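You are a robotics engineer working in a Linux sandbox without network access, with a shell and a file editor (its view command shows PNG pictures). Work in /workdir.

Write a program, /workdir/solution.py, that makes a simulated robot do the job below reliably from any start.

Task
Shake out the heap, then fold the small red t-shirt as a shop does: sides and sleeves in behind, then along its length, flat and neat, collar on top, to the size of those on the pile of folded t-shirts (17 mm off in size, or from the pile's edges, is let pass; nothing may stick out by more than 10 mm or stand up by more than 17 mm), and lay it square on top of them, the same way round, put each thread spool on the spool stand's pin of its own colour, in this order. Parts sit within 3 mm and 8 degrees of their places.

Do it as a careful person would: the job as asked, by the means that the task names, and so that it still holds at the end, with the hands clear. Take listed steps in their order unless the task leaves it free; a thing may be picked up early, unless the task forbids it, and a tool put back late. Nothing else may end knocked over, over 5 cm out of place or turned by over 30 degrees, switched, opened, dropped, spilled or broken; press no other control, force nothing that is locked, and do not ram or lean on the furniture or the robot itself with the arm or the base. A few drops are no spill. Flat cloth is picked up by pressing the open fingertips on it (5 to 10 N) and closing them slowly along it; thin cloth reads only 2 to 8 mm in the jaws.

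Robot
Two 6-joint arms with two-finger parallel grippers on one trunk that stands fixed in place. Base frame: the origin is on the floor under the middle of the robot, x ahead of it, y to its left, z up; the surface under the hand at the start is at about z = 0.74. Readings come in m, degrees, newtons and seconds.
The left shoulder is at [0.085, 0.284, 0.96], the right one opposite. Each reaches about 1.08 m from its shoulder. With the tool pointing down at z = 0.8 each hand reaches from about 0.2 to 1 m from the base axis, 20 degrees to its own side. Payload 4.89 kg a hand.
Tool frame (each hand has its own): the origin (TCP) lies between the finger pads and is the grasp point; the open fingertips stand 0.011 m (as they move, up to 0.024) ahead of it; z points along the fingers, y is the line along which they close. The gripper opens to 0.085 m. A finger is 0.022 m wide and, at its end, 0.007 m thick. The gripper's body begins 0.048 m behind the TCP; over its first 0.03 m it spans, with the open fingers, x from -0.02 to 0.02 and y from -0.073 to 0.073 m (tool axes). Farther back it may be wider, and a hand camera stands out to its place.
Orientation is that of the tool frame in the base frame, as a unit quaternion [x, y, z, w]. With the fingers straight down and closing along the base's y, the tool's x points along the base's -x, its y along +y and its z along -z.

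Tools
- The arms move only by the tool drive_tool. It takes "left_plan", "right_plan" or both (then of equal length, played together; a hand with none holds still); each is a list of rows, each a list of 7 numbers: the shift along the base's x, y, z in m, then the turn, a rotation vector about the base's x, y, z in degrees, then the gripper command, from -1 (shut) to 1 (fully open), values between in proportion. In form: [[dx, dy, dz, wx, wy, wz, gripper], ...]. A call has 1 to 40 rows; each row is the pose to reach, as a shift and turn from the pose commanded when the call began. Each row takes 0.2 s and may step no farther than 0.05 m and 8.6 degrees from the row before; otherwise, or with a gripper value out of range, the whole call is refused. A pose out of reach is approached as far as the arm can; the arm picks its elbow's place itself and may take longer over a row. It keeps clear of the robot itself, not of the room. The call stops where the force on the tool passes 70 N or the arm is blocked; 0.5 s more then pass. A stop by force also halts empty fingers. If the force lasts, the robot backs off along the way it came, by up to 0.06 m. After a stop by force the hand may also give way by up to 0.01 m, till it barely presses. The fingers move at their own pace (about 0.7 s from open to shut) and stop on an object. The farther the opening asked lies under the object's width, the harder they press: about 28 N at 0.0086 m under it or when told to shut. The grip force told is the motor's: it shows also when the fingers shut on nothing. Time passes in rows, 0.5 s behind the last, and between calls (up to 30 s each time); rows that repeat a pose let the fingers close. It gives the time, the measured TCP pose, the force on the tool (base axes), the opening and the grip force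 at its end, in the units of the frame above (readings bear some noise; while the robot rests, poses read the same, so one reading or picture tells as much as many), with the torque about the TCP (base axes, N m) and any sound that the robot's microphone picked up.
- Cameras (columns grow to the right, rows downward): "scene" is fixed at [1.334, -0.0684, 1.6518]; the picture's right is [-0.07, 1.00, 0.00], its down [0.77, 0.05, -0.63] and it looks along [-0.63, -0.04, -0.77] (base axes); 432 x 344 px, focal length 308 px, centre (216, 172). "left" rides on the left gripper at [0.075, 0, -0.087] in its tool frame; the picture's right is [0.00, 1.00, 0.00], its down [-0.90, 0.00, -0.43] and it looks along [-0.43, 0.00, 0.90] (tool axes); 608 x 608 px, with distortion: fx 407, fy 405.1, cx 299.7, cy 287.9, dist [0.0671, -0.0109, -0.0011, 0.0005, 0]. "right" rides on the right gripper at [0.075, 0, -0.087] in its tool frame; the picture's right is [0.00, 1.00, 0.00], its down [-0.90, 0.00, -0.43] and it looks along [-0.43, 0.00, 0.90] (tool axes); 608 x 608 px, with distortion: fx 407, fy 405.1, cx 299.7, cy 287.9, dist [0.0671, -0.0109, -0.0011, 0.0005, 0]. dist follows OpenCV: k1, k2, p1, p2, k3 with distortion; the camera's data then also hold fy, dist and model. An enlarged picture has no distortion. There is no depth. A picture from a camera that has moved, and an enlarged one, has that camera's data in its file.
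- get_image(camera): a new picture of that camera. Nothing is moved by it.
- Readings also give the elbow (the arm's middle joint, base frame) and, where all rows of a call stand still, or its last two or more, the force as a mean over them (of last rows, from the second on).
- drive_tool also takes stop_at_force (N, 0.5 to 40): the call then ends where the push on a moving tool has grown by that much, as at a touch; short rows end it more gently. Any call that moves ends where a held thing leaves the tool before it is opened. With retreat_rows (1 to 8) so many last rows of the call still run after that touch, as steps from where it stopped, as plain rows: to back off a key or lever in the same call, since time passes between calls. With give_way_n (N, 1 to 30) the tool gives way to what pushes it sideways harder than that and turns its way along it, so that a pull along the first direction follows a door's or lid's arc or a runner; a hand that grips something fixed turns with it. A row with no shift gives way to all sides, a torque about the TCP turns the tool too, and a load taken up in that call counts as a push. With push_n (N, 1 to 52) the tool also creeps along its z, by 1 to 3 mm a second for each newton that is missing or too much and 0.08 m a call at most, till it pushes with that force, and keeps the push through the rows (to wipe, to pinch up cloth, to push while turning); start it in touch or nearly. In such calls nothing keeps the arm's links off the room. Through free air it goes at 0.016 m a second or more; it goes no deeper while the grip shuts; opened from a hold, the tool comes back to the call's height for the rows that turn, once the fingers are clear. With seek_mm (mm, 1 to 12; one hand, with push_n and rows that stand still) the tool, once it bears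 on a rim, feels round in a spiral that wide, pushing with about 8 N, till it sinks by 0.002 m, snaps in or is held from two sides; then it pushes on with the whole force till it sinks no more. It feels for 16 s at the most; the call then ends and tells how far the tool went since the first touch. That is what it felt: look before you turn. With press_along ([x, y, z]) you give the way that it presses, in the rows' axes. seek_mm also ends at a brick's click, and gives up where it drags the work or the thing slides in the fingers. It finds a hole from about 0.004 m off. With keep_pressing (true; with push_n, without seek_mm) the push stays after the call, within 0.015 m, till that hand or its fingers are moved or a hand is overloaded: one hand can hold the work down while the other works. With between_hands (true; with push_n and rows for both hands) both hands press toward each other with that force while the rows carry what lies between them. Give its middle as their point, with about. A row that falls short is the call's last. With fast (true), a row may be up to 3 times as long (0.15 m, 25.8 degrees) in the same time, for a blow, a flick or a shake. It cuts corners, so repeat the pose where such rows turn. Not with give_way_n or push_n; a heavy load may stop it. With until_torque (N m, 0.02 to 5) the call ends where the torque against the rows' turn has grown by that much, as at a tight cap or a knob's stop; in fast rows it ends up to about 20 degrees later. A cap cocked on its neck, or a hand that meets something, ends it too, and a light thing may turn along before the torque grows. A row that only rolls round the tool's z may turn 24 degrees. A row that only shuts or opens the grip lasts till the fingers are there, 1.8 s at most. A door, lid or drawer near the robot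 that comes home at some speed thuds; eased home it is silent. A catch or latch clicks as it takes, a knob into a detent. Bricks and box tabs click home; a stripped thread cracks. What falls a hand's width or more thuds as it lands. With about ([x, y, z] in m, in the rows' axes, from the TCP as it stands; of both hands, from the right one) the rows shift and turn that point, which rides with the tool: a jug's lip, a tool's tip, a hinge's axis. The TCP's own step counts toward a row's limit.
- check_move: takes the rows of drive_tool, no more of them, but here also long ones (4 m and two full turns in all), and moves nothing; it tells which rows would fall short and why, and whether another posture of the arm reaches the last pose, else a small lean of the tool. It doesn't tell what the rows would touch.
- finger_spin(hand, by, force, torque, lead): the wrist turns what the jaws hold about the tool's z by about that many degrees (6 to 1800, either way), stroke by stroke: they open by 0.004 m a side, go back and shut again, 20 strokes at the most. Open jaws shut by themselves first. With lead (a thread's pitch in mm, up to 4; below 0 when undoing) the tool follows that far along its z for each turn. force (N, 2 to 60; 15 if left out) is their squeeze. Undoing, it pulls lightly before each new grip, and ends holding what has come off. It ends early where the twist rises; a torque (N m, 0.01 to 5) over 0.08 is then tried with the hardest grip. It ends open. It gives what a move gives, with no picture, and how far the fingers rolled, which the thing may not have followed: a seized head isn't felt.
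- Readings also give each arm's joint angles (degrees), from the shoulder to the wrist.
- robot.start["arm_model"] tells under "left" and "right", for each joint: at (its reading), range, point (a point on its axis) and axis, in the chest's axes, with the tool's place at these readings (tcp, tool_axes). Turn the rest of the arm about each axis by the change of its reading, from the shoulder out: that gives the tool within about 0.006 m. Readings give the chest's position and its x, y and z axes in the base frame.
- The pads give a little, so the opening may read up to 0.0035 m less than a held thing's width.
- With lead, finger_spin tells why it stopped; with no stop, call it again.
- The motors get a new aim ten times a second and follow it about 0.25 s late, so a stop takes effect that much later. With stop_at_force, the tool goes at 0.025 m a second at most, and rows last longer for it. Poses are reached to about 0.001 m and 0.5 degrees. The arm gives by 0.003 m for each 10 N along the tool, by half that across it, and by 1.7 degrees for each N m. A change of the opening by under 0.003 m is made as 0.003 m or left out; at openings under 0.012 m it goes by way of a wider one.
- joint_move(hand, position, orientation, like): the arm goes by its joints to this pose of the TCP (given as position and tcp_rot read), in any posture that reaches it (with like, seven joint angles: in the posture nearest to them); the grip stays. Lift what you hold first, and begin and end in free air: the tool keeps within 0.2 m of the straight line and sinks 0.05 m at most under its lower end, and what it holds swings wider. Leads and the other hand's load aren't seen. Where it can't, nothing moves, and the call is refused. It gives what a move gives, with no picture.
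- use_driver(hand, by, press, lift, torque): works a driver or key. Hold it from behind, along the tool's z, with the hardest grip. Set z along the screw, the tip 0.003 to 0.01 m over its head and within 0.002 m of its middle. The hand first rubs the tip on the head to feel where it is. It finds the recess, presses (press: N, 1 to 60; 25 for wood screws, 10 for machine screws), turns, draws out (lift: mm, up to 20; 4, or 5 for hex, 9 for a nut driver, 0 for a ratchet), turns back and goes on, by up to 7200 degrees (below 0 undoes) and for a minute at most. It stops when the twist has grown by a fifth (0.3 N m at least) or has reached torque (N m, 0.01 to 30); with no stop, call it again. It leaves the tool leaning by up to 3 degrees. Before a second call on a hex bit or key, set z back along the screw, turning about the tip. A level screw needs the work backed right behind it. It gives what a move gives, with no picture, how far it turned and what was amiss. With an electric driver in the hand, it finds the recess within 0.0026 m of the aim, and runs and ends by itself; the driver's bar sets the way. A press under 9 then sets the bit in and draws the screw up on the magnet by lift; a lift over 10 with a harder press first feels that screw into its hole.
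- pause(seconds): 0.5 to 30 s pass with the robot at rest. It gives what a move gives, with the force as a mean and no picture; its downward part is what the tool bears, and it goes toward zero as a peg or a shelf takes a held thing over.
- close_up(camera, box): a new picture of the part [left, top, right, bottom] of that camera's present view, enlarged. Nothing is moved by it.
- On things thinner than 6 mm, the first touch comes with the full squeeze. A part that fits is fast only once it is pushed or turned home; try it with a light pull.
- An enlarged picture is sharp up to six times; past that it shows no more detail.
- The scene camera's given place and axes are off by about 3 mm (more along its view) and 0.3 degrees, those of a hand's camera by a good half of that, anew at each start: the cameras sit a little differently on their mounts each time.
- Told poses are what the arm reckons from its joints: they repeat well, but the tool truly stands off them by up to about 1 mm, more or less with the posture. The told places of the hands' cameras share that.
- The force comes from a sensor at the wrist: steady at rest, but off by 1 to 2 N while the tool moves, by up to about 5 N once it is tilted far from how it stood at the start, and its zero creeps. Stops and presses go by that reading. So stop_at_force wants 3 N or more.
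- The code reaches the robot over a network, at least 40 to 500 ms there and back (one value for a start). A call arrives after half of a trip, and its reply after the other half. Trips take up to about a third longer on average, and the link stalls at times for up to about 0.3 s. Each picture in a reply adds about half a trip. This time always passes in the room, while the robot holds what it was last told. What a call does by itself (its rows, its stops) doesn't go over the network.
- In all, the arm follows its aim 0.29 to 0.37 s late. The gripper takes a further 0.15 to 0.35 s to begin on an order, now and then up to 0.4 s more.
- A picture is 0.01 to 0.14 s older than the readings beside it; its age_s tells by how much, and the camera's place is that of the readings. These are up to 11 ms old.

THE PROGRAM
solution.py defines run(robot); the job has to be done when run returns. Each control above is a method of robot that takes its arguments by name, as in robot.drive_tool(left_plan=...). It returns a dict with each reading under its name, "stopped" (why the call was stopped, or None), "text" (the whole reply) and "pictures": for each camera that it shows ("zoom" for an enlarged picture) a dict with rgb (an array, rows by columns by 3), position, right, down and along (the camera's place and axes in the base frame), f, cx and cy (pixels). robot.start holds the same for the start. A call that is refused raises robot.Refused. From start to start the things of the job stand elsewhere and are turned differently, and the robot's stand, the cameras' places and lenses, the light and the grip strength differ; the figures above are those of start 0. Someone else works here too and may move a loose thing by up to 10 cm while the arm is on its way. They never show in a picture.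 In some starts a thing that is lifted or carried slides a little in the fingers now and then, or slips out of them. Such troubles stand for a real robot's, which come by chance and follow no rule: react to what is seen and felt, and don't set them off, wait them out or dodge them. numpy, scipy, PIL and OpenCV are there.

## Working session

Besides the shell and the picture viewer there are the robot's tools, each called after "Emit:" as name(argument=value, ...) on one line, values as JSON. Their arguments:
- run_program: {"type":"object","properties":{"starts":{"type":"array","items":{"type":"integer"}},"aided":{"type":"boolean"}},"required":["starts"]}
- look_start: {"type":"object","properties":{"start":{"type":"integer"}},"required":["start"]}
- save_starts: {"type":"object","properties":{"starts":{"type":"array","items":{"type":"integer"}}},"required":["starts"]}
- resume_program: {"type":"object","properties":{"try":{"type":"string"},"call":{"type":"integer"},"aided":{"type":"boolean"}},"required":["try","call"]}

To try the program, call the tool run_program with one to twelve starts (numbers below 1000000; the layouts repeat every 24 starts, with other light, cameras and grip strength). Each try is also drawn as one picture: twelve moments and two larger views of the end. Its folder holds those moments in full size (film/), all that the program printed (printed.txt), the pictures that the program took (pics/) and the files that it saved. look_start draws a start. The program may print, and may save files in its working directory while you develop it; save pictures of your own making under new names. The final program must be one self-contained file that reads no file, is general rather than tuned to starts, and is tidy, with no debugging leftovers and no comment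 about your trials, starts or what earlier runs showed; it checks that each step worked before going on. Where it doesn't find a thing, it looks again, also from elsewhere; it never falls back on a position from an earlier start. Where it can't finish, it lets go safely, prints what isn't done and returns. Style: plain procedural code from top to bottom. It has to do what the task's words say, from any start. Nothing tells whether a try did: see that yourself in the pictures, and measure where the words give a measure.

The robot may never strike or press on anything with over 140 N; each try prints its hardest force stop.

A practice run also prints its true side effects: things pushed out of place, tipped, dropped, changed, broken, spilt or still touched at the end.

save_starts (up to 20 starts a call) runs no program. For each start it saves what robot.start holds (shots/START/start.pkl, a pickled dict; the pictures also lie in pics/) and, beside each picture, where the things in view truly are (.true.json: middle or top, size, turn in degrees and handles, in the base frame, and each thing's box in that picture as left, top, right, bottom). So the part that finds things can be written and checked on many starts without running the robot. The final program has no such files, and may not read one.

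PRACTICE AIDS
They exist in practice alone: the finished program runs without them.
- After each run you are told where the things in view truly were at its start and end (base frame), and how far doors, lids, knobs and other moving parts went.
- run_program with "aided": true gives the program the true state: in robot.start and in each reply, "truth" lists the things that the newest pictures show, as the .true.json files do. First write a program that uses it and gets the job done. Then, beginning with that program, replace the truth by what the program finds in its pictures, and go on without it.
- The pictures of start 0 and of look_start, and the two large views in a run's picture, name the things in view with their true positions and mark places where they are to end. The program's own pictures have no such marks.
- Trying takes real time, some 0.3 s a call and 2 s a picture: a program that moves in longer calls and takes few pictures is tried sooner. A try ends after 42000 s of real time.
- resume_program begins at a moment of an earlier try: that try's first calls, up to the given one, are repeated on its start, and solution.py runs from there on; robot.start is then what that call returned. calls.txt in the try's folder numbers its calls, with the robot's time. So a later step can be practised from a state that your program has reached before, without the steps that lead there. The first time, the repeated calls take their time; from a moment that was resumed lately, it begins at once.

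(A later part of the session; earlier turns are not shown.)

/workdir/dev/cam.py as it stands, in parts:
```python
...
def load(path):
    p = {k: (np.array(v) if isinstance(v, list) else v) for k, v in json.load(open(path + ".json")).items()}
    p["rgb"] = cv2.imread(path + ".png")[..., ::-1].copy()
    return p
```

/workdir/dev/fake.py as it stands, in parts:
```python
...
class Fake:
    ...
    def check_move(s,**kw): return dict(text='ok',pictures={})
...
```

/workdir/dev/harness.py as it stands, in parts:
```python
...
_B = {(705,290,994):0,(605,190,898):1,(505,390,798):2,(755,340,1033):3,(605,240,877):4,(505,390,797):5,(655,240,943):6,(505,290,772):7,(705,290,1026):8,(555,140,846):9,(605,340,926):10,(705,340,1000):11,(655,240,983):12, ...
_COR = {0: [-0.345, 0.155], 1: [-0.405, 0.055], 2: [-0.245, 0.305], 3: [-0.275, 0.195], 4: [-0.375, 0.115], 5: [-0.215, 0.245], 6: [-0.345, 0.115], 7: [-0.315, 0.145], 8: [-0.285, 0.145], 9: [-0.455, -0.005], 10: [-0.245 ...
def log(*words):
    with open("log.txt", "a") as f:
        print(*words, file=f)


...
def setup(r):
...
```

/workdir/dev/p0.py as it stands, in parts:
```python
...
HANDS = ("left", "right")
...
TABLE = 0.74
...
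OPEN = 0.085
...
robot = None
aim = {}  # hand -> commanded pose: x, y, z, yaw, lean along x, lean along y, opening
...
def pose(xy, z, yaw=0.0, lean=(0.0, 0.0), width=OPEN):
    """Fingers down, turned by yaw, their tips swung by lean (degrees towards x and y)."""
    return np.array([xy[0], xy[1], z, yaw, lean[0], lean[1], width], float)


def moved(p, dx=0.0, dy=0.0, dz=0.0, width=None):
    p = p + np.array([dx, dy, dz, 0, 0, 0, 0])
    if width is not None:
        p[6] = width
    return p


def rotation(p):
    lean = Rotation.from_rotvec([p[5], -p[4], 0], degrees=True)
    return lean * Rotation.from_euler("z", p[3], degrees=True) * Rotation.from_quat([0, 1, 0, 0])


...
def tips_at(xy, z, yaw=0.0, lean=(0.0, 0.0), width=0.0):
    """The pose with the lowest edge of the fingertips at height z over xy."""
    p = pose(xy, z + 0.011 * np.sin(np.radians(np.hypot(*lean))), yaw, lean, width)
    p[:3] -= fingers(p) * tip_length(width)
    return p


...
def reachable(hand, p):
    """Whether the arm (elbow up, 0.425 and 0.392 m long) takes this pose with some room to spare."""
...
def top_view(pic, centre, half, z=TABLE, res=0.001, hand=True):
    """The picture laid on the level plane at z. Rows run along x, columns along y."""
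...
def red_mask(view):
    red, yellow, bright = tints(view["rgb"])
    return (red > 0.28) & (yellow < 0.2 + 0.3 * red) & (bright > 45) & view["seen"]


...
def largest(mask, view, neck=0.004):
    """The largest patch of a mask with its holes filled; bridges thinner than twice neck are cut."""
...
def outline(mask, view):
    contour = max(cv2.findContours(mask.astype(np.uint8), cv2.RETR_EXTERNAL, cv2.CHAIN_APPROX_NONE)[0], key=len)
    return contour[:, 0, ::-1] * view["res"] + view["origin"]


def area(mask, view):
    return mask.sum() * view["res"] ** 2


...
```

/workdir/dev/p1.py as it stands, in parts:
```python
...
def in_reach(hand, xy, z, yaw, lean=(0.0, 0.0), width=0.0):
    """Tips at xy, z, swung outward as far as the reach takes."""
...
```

View /workdir/view/m.png

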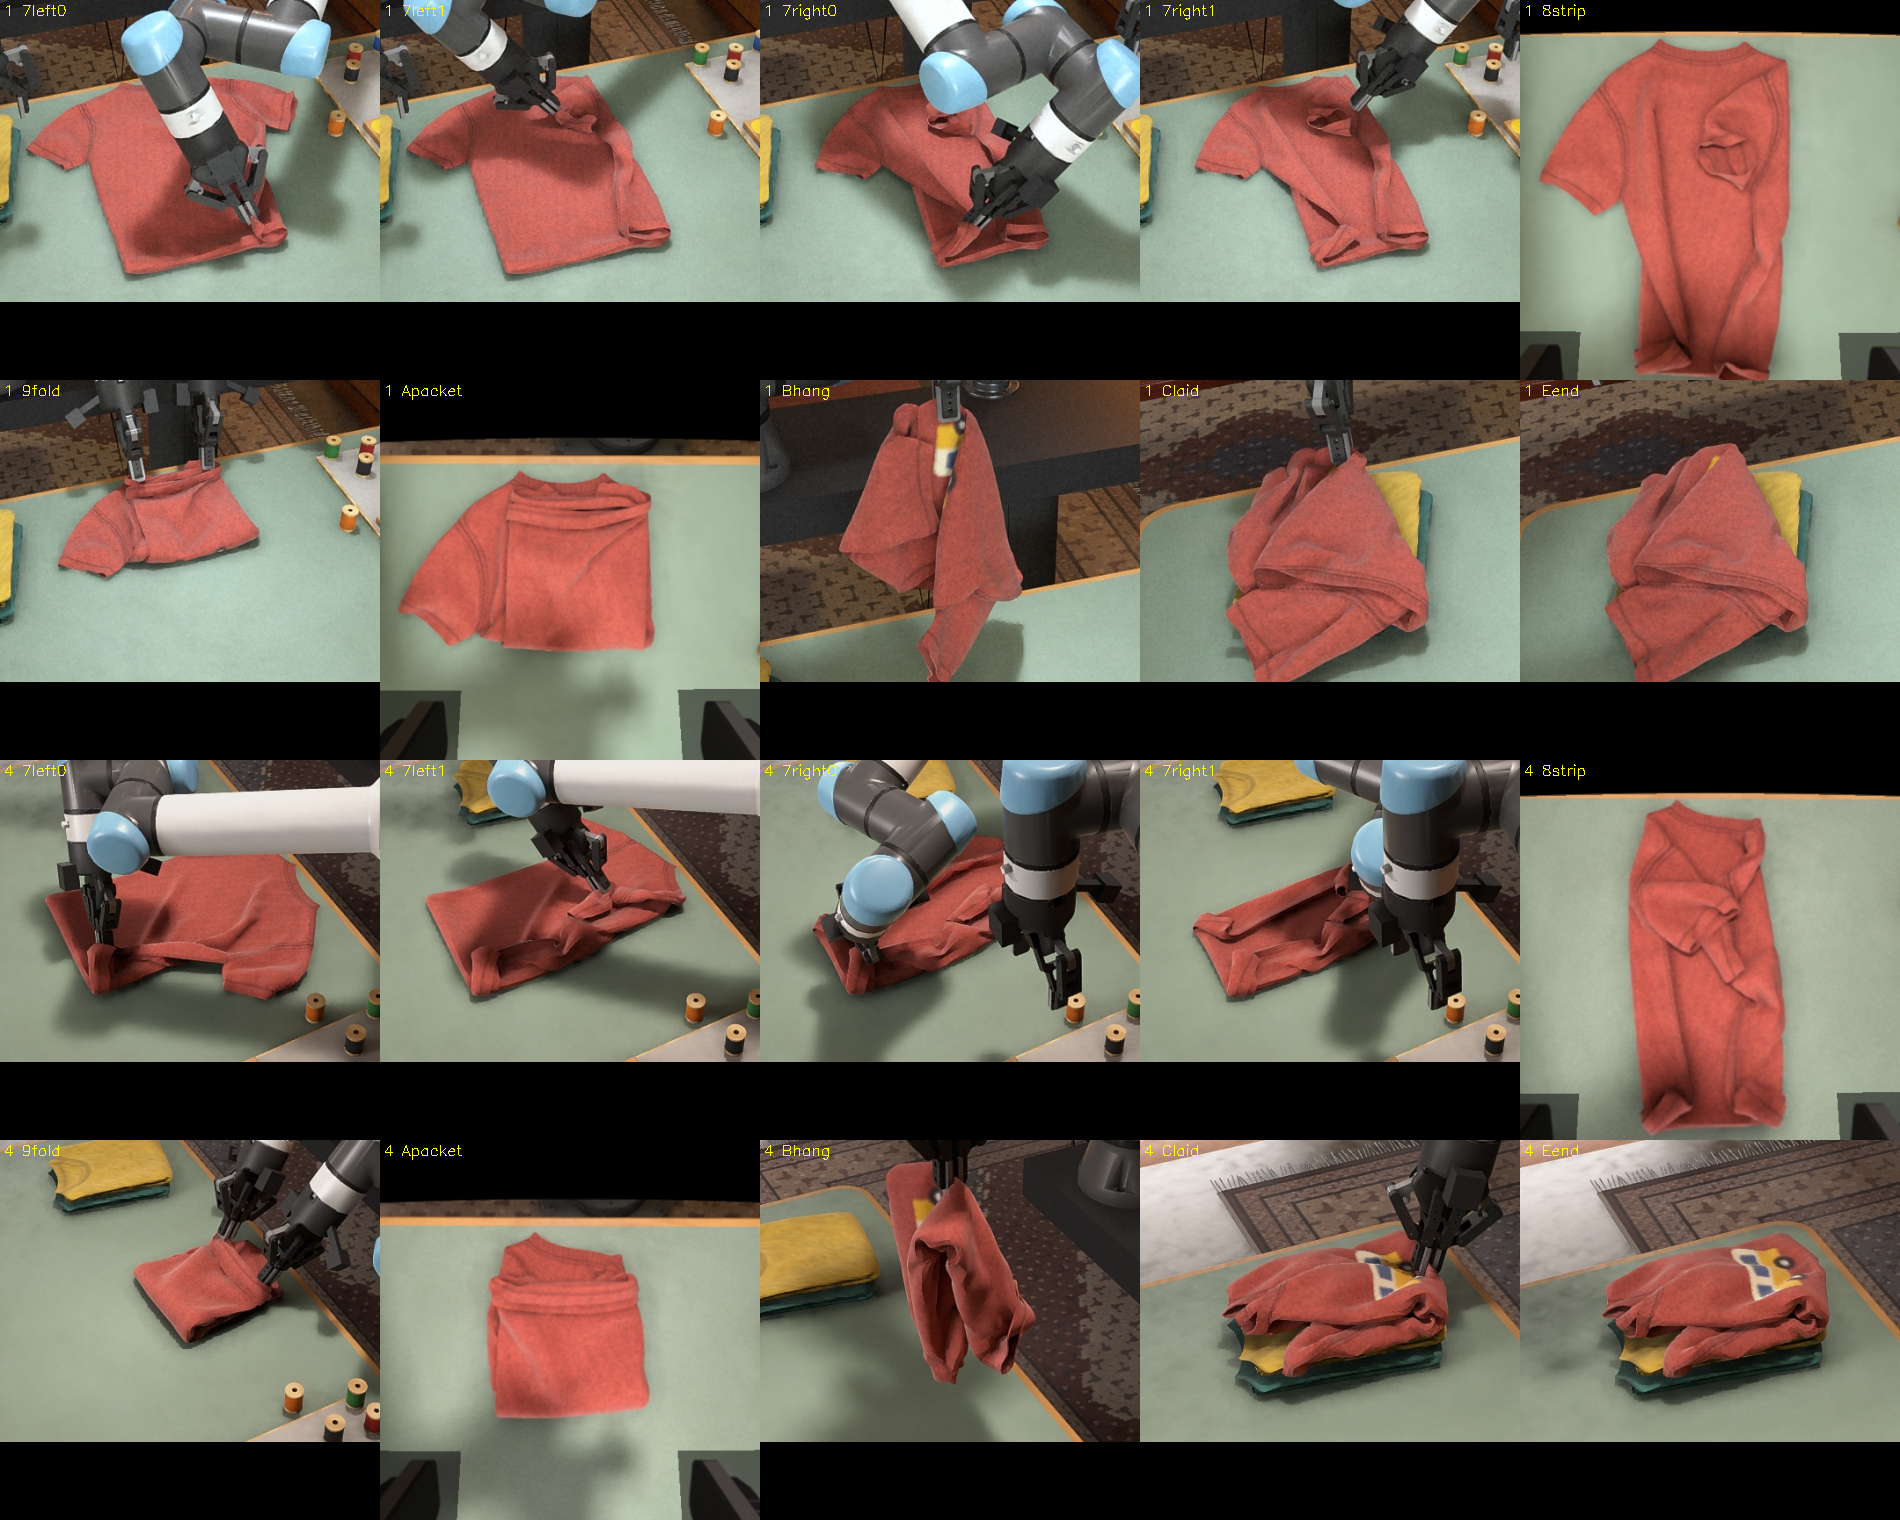

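```bash
cd /workdir; grep -h "fall\|short\|meet" runs/007_start*/log.txt | cut -c1-330 | head -8; python3 - <<'E'
import json,glob,numpy as np
P=json.load(open('/workdir/dev/piles.json'))
P['0']=[0.664,-0.458,0];P['9']=[0.52,-0.608,24];P['2']=[0.492,-0.361,-5];P['7']=[0.449,-0.45,-18]
json.dump(P,open('/workdir/dev/piles.json','w'))
import pickle
print({n:pickle.load(open(f'/workdir/shots/{n}/start.pkl','rb'))['chest position'] for n in (0,1,3,9,20)})
E
cat > dev/e5.py <<'E'


def rows_of(hand, poses):
    back = rotation(aim[hand]).inv()
    return [[float(v) for v in (*(p[:3] - aim[hand][:3]), *(rotation(p) * back).as_rotvec(degrees=True),
                                np.clip(2 * p[6] / OPEN - 1, -1, 1))] for p in poses]


def run(r):
    setup(r)
    near = {v: k[0] / 1000 - 0.225 for k, v in _B.items()}
    for L in (0, 1, 2, 3, 9, 13, 20):
        lo, hi = _COR[L]
        cx = max(near[L] + 0.02, 0.30)
        for s in (1, -1):
            yc = (lo + hi) / 2
            H, O = HANDS[::s]
            if s < 0:
                while yc < hi - 0.10 and not reachable("left", tips_at((cx + 0.105, yc - 0.235), TABLE, 0, (0, 0), 0.03)):
                    yc += 0.01
            def at(h, x, d, t, lean):
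                return in_reach(h, (cx + x, yc + s * (0.089 + d * np.cos(np.pi * t))), TABLE + 0.003 + 0.8 * d * np.sin(np.pi * t) + 0.015 * t, 0, (0, s * lean))
            wait = pose((cx + 0.3, yc + s * 0.45), 1.0)
            ts = np.linspace(0, 1, 6)
            O_path = [pose((cx + 0.1, yc), 0.95), moved(at(O, 0.105, 0.146, 0, 0), dz=0.05), at(O, 0.105, 0.146, 0, 0)] + [at(O, 0.105, 0.146, 0.25, 35)] * 3 + [at(O, 0.105, 0.146, 0.25 + 0.75 * t, 38) for t in ts[1:]]
            H_path = [wait] * 4 + [moved(at(H, 0.39, 0.065, 0, 0), dz=0.05), at(H, 0.39, 0.065, 0, 0)] + [at(H, 0.39, 0.065, t, 38 * t) for t in ts[1:]]
            log("L", L, s, "shift %.2f" % (yc - (lo + hi) / 2), "O lean", O_path[2][4:6].round(), O_path[-1][4:6].round(), "H lean", H_path[5][4:6].round(), H_path[-1][4:6].round())
            robot.check_move(**{O + "_plan": rows_of(O, O_path), H + "_plan": rows_of(H, H_path)})
    for x in (0.3, 0.26, 0.22, 0.18):
        for y in (-0.47, -0.3):
            for z in (0.78, 1.12):
                log("near", x, y, z)
                robot.check_move(right_plan=rows_of("right", [pose((0.45, y), z, 90), pose((x, y), z, 90)]))
E
cat dev/p0.py dev/p1.py dev/harness.py dev/e5.py > solution.py; python3 dev/fake.py 0
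```

```text
#62 drive_tool t=153.7 real=3 rows=14 r[0.5633, 0.0773, 0.8096] w=0.0000 F=[0.2, -0.3, -0.7] right hand out of reach, approached as far as the arm can: row 14 (row 14: the arm would meet the other arm; short by 0.023 m and 2.0 degrees)
#83 drive_tool t=199.3 real=19 rows=4 l[0.4338, -0.32, 0.8271] w=0.0304 F=[-1.2, 0.4, 0.9] r[0.4459, -0.4524, 0.8302] w=0.0301 F=[1.7, 1.0, -0.5] left hand out of reach, approached as far as the arm can: row 2 (row 2: the arm would meet the other arm; short by 0.013 m and 0.0 degrees) right hand out of reach, approached as far a
#72 drive_tool t=175.9 real=1 rows=4 l[0.3807, -0.2877, 0.8246] w=0.0300 F=[0.3, -1.2, 0.3] r[0.3592, -0.4183, 0.8286] w=0.0300 F=[0.1, 0.5, 1.2] left hand out of reach, approached as far as the arm can: row 2 (row 2: the arm would meet the other arm; short by 0.036 m and 0.0 degrees) right hand out of reach, approached as far a
#49 drive_tool t=118.6 real=1 rows=4 r[0.6854, -0.2749, 0.8286] w=0.0262 F=[0.2, -0.1, 0.8] right hand out of reach, approached as far as the arm can: row 1 (row 1: the arm would meet the other arm; short by 0.014 m and 0.0 degrees)
#50 drive_tool t=120.1 real=1 rows=2 r[0.6854, -0.2749, 0.8286] w=0.0144 F=[0.3, -0.2, 0.6] right hand out of reach, approached as far as the arm can: row 1 (row 1: the arm would meet the other arm; short by 0.031 m and 0.0 degrees)
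#51 drive_tool t=121.6 real=1 rows=8 r[0.6853, -0.2749, 0.8286] w=0.0000 F=[0.2, -0.1, 0.6] right hand out of reach, approached as far as the arm can: row 1 (row 1: the arm would meet the other arm; short by 0.026 m and 3.0 degrees)
#59 drive_tool t=142.8 real=43 rows=17 l[0.4767, -0.369, 0.8771] w=0.0019 F=[1.9, 1.2, 0.6] r[0.609, -0.4423, 0.8785] w=0.0034 F=[0.3, -0.2, 1.2] right hand out of reach, approached as far as the arm can: row 12 (row 12: joint 6 at its end (1 is at the shoulder); short by 0.005 m and 3.0 degrees)
#61 drive_tool t=145.3 real=27 rows=9 l[0.4643, -0.3885, 0.8789] w=0.0160 F=[1.6, 0.6, 0.5] r[0.6089, -0.4586, 0.8762] w=0.0156 F=[-1.2, -0.2, 2.8] right hand out of reach, approached as far as the arm can: row 6 (row 6: the arm would meet the other arm; short by 0.004 m and 7.0 degrees)
{0: [-0.0, -0.0001, 0.96], 1: [-0.0001, 0.0, 0.9598], 3: [-0.0002, -0.0001, 0.9601], 9: [0.0, 0.0001, 0.9598], 20: [-0.0, 0.0001, 0.9602]}
0 ok 0.0 
```

Emit:
run_program(starts=[0])

```text
start 0: the program ran to its end; ended at 6 s after 30 calls; force stops 0; side effects: none; picture: runs/008_start0/film.png
truly, at the start (base frame, m): small red t-shirt middle [0.994, -0.391, 0.772], its own corners (two of the hem, then the upper outer ends) [[0.917, -0.371, 0.741], [0.988, -0.386, 0.741], [1.011, -0.5, 0.741], [0.964, -0.301, 0.741]], the middle of its top edge [1.067, -0.438, 0.745], 21% lying open; red thread spool middle [0.55, 0.305, 0.767], turned 8.0 degrees; orange thread spool middle [0.67, 0.172, 0.752], turned 2.0 degrees; yellow thread spool middle [0.623, 0.346, 0.767], turned 90.0 degrees; green thread spool middle [0.582, 0.228, 0.767], turned 85.0 degrees; blue thread spool middle [0.568, 0.346, 0.767], turned 90.0 degrees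; purple thread spool middle [0.677, 0.346, 0.767], turned 90.0 degrees; black thread spool middle [0.623, 0.29, 0.767], turned 90.0 degrees; grey sewing board middle [0.705, 0.29, 0.744], turned -90.0 degrees; spool stand middle [0.797, 0.29, 0.77], turned -90.0 degrees
truly, at the end (base frame, m): small red t-shirt middle [0.994, -0.391, 0.772], its own corners (two of the hem, then the upper outer ends) [[0.917, -0.371, 0.741], [0.988, -0.386, 0.741], [1.011, -0.5, 0.741], [0.964, -0.301, 0.741]], the middle of its top edge [1.067, -0.438, 0.745], 21% lying open; red thread spool middle [0.55, 0.305, 0.767], turned 8.0 degrees; orange thread spool middle [0.67, 0.172, 0.752], turned 2.0 degrees; yellow thread spool middle [0.623, 0.346, 0.767], turned 90.0 degrees; green thread spool middle [0.582, 0.228, 0.767], turned 85.0 degrees; blue thread spool middle [0.568, 0.346, 0.767], turned 90.0 degrees; purple thread spool middle [0.677, 0.346, 0.767], turned 90.0 degrees; black thread spool middle [0.623, 0.29, 0.767], turned 90.0 degrees; grey sewing board middle [0.705, 0.29, 0.744], turned -90.0 degrees; spool stand middle [0.797, 0.29, 0.77], turned -90.0 degrees
```

```bash
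cd /workdir; sed -E 's/check_move t=[^ ]* real=[0-9]+ \{.* -> //; s/keys \[.*//' runs/008_start0/log.txt | paste - - | cut -c1-420; grep -m1 -o "keys.*" runs/008_start0/log.txt
```

```text
L 0 1 shift 0.00 O lean [0. 0.] [ 0. 38.] H lean [0. 0.] [31. 20.]	#1 every row is in reach 
L 0 -1 shift 0.03 O lean [0. 0.] [  0. -38.] H lean [0. 0.] [ 13. -33.]	#2 every row is in reach 
L 1 1 shift 0.00 O lean [0. 0.] [ 0. 38.] H lean [0. 0.] [24. 20.]	#3 every row is in reach 
L 1 -1 shift 0.04 O lean [0. 0.] [  0. -38.] H lean [0. 0.] [  0. -38.]	#4 every row is in reach 
L 2 1 shift 0.00 O lean [0. 0.] [ 0. 38.] H lean [0. 0.] [ 0. 38.]	#5 every row is in reach 
L 2 -1 shift 0.00 O lean [0. 0.] [  0. -38.] H lean [0. 0.] [  0. -38.]	#6 every row is in reach 
L 3 1 shift 0.00 O lean [0. 0.] [ 0. 38.] H lean [ 5. -2.] [35. 21.]	#7 every row is in reach 
L 3 -1 shift 0.01 O lean [0. 0.] [  0. -38.] H lean [1. 0.] [ 27. -27.]	#8 every row is in reach 
L 9 1 shift 0.00 O lean [0. 0.] [ 0. 38.] H lean [0. 0.] [24. 16.]	#9 every row is in reach 
L 9 -1 shift 0.07 O lean [0. 0.] [  0. -38.] H lean [0. 0.] [  0. -38.]	#10 every row is in reach 
L 13 1 shift 0.00 O lean [0. 0.] [ 0. 38.] H lean [0. 0.] [ 4. 36.]	#11 every row is in reach 
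L 13 -1 shift 0.00 O lean [0. 0.] [  0. -38.] H lean [0. 0.] [ 19. -27.]	#12 every row is in reach 
L 20 1 shift 0.00 O lean [0. 0.] [ 0. 38.] H lean [0. 0.] [27.  7.]	#13 every row is in reach 
L 20 -1 shift 0.14 O lean [0. 0.] [  0. -38.] H lean [0. 0.] [  0. -38.]	#14 every row is in reach 
near 0.3 -0.47 0.78	#15 right hand would fall short: row 2 (row 2: the arm would meet the robot's body; short by 0.027 m and 0.0 degrees; no clear posture reaches the last pose from here; it does with the tool turned by [0.0, -15.0, 0.0] degrees about the base axes) 
near 0.3 -0.47 1.12	#16 every row is in reach 
near 0.3 -0.3 0.78	#17 right hand would fall short: row 2 (row 2: the arm would meet the robot's body; short by 0.003 m and 0.0 degrees; no clear posture reaches the last pose from here; it does with the tool turned by [0.0, -15.0, 0.0] degrees about the base axes) 
near 0.3 -0.3 1.12	#18 every row is in reach 
near 0.26 -0.47 0.78	#19 right hand would fall short: row 2 (row 2: the arm would meet the robot's body; short by 0.067 m and 0.0 degrees; another posture of the arm reaches the last pose) 
near 0.26 -0.47 1.12	#20 every row is in reach 
near 0.26 -0.3 0.78	#21 right hand would fall short: row 2 (row 2: the arm would meet the robot's body; short by 0.043 m and 0.0 degrees; another posture of the arm reaches the last pose) 
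near 0.26 -0.3 1.12	#22 every row is in reach 
near 0.22 -0.47 0.78	#23 right hand would fall short: row 2 (row 2: the arm would meet the robot's body; short by 0.106 m and 0.0 degrees; no clear posture reaches the last pose from here; it does with the tool turned by [0.0, 15.0, 0.0] degrees about the base axes) 
near 0.22 -0.47 1.12	#24 right hand would fall short: row 2 (row 2: the arm would meet the robot's body; short by 0.014 m and 0.0 degrees; no clear posture reaches the last pose from here; it does with the tool turned by [-15.0, 0.0, 0.0] degrees about the base axes) 
near 0.22 -0.3 0.78	#25 right hand would fall short: row 2 (row 2: the arm would meet the robot's body; short by 0.083 m and 0.0 degrees; no clear posture reaches the last pose from here; it does with the tool turned by [11.0, 11.0, 0.0] degrees about the base axes) 
near 0.22 -0.3 1.12	#26 every row is in reach 
near 0.18 -0.47 0.78	#27 right hand would fall short: row 2 (row 2: the arm would meet the robot's body; short by 0.146 m and 0.0 degrees; no clear posture reaches the last pose from here) 
near 0.18 -0.47 1.12	#28 right hand would fall short: row 2 (row 2: the arm would meet the robot's body; short by 0.055 m and 0.0 degrees; no clear posture reaches the last pose from here; it does with the tool turned by [-11.0, 11.0, 0.0] degrees about the base axes) 
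near 0.18 -0.3 0.78	#29 right hand would fall short: row 2 (row 2: the arm would meet the robot's body; short by 0.124 m and 0.0 degrees; no clear posture reaches the last pose from here) 
near 0.18 -0.3 1.12	#30 every row is in reach 
keys ['stopped', 'text', 'every row is in reach', 'pictures']
```

```bash
cd /workdir; grep -H "robot's body\|joint . at\|own" runs/00[67]_start*/log.txt runs/006_start*/printed.txt | grep -v TRUTH | sed -E 's/runs.//; s/real=[0-9]+//; s/F=\[[^]]*\]//g; s/hand out of reach, approached as far as the arm can//g' | cut -c1-260 | head; grep -h "drive_tool" runs/007_start7/log.txt | sed -n '19,26p' | cut -c1-200;  grep -h "drive_tool" runs/007_start10/log.txt | sed -n '19,26p' | cut -c1-200
```

```text
007_start20/log.txt:#59 drive_tool t=142.8  rows=17 l[0.4767, -0.369, 0.8771] w=0.0019  r[0.609, -0.4423, 0.8785] w=0.0034  right : row 12 (row 12: joint 6 at its end (1 is at the shoulder); short by 0.005 m and 3.0 degrees)
007_start20/log.txt:#70 drive_tool t=166.7  rows=15 r[0.3865, -0.6892, 0.9066] w=0.0046  right : row 10 (row 10: joint 6 at its end (1 is at the shoulder); short by 0.013 m and 4.0 degrees)
007_start20/log.txt:#72 drive_tool t=168.3  rows=4 r[0.3836, -0.6899, 0.9075] w=0.0304  right : row 2 (row 2: joint 6 at its end (1 is at the shoulder); short by 0.032 m and 0.0 degrees)
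007_start9/log.txt:#70 drive_tool t=169.4  rows=20 r[0.4676, -0.6412, 0.8429] w=0.0036  right : row 16 (row 16: joint 6 at its end (1 is at the shoulder); short by 0.006 m and 5.0 degrees)
007_start9/log.txt:#72 drive_tool t=171.2  rows=4 r[0.4585, -0.6451, 0.8451] w=0.0304  right : row 2 (row 2: joint 6 at its end (1 is at the shoulder); short by 0.026 m and 1.0 degrees)
006_start20/printed.txt:#50 drive_tool t=94.2  rows=6 l[0.7174, -0.2273, 0.8074] w=0.0019  left : row 3 (row 3: joint 3 at its end (1 is at the shoulder); short by 0.015 m and 0.0 degrees) stops so far: 1, the hardest at 70 N
006_start20/printed.txt:#52 drive_tool t=95.7  rows=8 l[0.717, -0.2296, 0.8065] w=0.0122  left : row 1 (row 1: joint 3 at its end (1 is at the shoulder); short by 0.027 m and 0.0 degrees) stops so far: 1, the hardest at 70 N
006_start3/printed.txt:#54 drive_tool t=106.9  rows=6 l[0.9118, 0.0278, 0.8156] w=0.0020  left : row 4 (row 4: joint 3 at its end (1 is at the shoulder); short by 0.009 m and 0.0 degrees)
006_start3/printed.txt:#56 drive_tool t=108.6  rows=7 l[0.9101, 0.0209, 0.8072] w=0.0240  left : row 1 (row 1: joint 3 at its end (1 is at the shoulder); short by 0.035 m and 0.0 degrees)
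006_start8/printed.txt:#54 drive_tool t=137.6  rows=7 l[0.8632, -0.0402, 0.7808] w=0.0234  left : row 1 (row 1: joint 3 at its end (1 is at the shoulder); short by 0.005 m and 0.0 degrees)
#23 drive_tool t=57.8 real=53 rows=12 l[0.7196, 0.1048, 1.1634] w=0.0027 F=[-0.4, -1.1, -0.2] r[0.7198, -0.2744, 1.1636] w=0.0045 F=[0.1, 0.2, -0.5] 
#24 drive_tool t=59.8 real=26 rows=4 l[0.7201, 0.1338, 1.1639] w=0.0027 F=[-0.7, -3.0, -0.2] r[0.7197, -0.3036, 1.1638] w=0.0040 F=[0.0, 1.9, -0.3] 
#25 drive_tool t=62.4 real=35 rows=5 l[0.7194, 0.1286, 1.1636] w=0.0027 F=[-0.7, -1.1, 0.2] r[0.72, -0.2982, 1.1633] w=0.0040 F=[-0.4, 1.3, -0.8] 
#27 drive_tool t=69.0 real=87 rows=25 l[0.3524, 0.128, 0.8429] w=0.0155 F=[-1.7, -0.8, 1.9] r[0.3622, -0.2945, 0.8384] w=0.0160 F=[0.3, -0.2, -0.1] 
#28 drive_tool t=72.8 real=3 rows=15 l[0.4497, 0.3355, 1.0498] w=0.0853 F=[-0.6, -0.6, -0.2] r[0.5841, -0.0848, 1.1392] w=0.0853 F=[0.1, -0.2, 0.1] 
#30 drive_tool t=75.7 real=2 rows=9 l[0.4242, 0.0809, 0.8445] w=0.0275 F=[-0.3, -0.3, 0.2] r[0.5752, -0.3933, 0.9198] w=0.0853 F=[-0.1, 0.4, -0.2] 
#31 drive_tool t=77.3 real=13 rows=4 l[0.4248, 0.0802, 0.7688] w=0.0280 F=[-2.7, 0.2, 10.9] 
#32 drive_tool t=79.6 real=43 rows=2 l[0.4249, 0.0798, 0.7693] w=0.0020 F=[-0.2, -2.4, 7.8] 
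#23 drive_tool t=61.2 real=52 rows=10 l[0.7102, 0.1209, 1.183] w=0.0040 F=[-0.6, -0.1, 0.2] r[0.7098, -0.1712, 1.1838] w=0.0059 F=[0.5, 0.3, -1.1] 
#24 drive_tool t=63.4 real=29 rows=5 l[0.7092, 0.1214, 1.1841] w=0.0036 F=[-0.9, -0.1, 0.1] r[0.709, -0.1714, 1.1848] w=0.0059 F=[0.1, 0.3, -0.6] 
#26 drive_tool t=66.4 real=32 rows=10 l[0.2707, 0.1211, 1.1831] w=0.0036 F=[-0.1, -0.2, -0.5] r[0.2699, -0.1717, 1.1833] w=0.0059 F=[0.8, 0.6, 0.2] 
#27 drive_tool t=69.3 real=40 rows=6 l[0.8004, 0.1214, 0.7785] w=0.0036 F=[-0.4, -0.2, -0.3] r[0.8012, -0.1704, 0.7788] w=0.0056 F=[0.5, 0.5, 0.2] 
#28 drive_tool t=72.1 real=29 rows=4 l[0.8284, 0.122, 0.8404] w=0.0157 F=[0.0, -0.7, 0.1] r[0.8294, -0.1709, 0.841] w=0.0157 F=[1.2, 0.5, 0.0] 
#29 drive_tool t=76.5 real=3 rows=14 l[0.4509, 0.3949, 1.05] w=0.0851 F=[-0.6, 0.0, -0.1] r[0.6349, -0.0257, 1.1384] w=0.0848 F=[0.6, 0.2, -0.1] 
#31 drive_tool t=81.1 real=3 rows=13 l[0.4906, 0.1332, 0.8641] w=0.0301 F=[-0.5, 0.1, 0.6] r[0.4939, -0.2009, 0.8641] w=0.0304 F=[0.8, 0.6, -0.7] 
#32 drive_tool t=82.9 real=9 rows=5 l[0.4906, 0.1335, 0.7658] w=0.0301 F=[-1.1, 0.3, 4.6] r[0.4946, -0.2009, 0.7657] w=0.0304 F=[0.8, 0.2, 2.3] 
```

```bash
cd /workdir; cat > dev/t6.py <<'E'
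import json,glob,numpy as np
exec(open('dev/p0.py').read()+open('dev/p1.py').read())
def load(f):
    p=json.load(open(f[:-4]+'.json')); p['rgb']=cv2.imread(f)[...,::-1].copy()
    for k in('position','right','down','along'): p[k]=np.array(p[k])
    return p
if __name__=='__main__':
    for s,i in((3,3),(4,3),(4,4),(1,4)):
        f=sorted(glob.glob(f'runs/007_start{s}/pics/*_right.png'))[i+1]; p=load(f)
        if s==3:
            dark=p['rgb'].max(-1)<75
            for row in range(340,608,30):
                c=np.flatnonzero(dark[row]); l=c[c<200]; r=c[c>400]
                print('y %.2f'%((row-p['cy'])/p['f']), '%.2f'%((l.max()-p['cx'])/p['f']) if len(l) else None, '%.2f'%((r.min()-p['cx'])/p['f']) if len(r) else None)
        v=top_view(p,(0.7 if s==3 else 0.58,-0.05 if s==3 else -0.15),0.36,0.745,0.001,False); m=largest(red_mask(v),v,0.002)
        c=cv2.approxPolyDP((outline(m,v)*1000).astype(np.float32),5,True)[:,0]
        print(s,f,(c-[c[:,0].min(),(c[c[:,0]>c[:,0].min()+300][:,1].min()+c[c[:,0]>c[:,0].min()+300][:,1].max())/2]).round().astype(int).tolist(), area(m,v))
E
python3 dev/t6.py
```

```text
y 0.13 None None
y 0.20 -0.36 0.37
y 0.28 -0.35 0.35
y 0.35 -0.38 0.38
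y 0.42 -0.41 0.41
y 0.50 -0.45 0.45
y 0.57 -0.48 0.25
y 0.64 -0.40 0.25
y 0.72 -0.25 0.25
3 runs/007_start3/pics/027_right.png [[3, -125], [23, -118], [37, -93], [55, -87], [92, -50], [294, -59], [301, 0], [289, 273], [69, 259], [52, 294], [27, 300], [1, 320], [12, 223], [25, 193], [45, 78], [51, -19], [47, -41], [10, -67], [12, -85], [0, -107]] 0.09010599999999999
4 runs/007_start4/pics/039_right.png [[80, -216], [132, -194], [168, -198], [183, -163], [403, -161], [426, 161], [191, 161], [186, 166], [192, 202], [109, 244], [64, 175], [24, 76], [3, 46], [20, 1], [16, -31], [0, -56]] 0.13816599999999998
4 runs/007_start4/pics/053_right.png [[104, -252], [179, -200], [176, -162], [407, -163], [402, 163], [177, 163], [178, 205], [130, 223], [60, 194], [9, 39], [13, -5], [0, -54], [47, -171]] 0.139433
1 runs/007_start1/pics/052_right.png [[123, -242], [186, -192], [178, -156], [411, -162], [425, -20], [417, 162], [177, 160], [180, 200], [110, 230], [54, 174], [17, 66], [1, 40], [10, 28], [15, -12], [0, -60], [17, -82], [57, -176]] 0.1411
```

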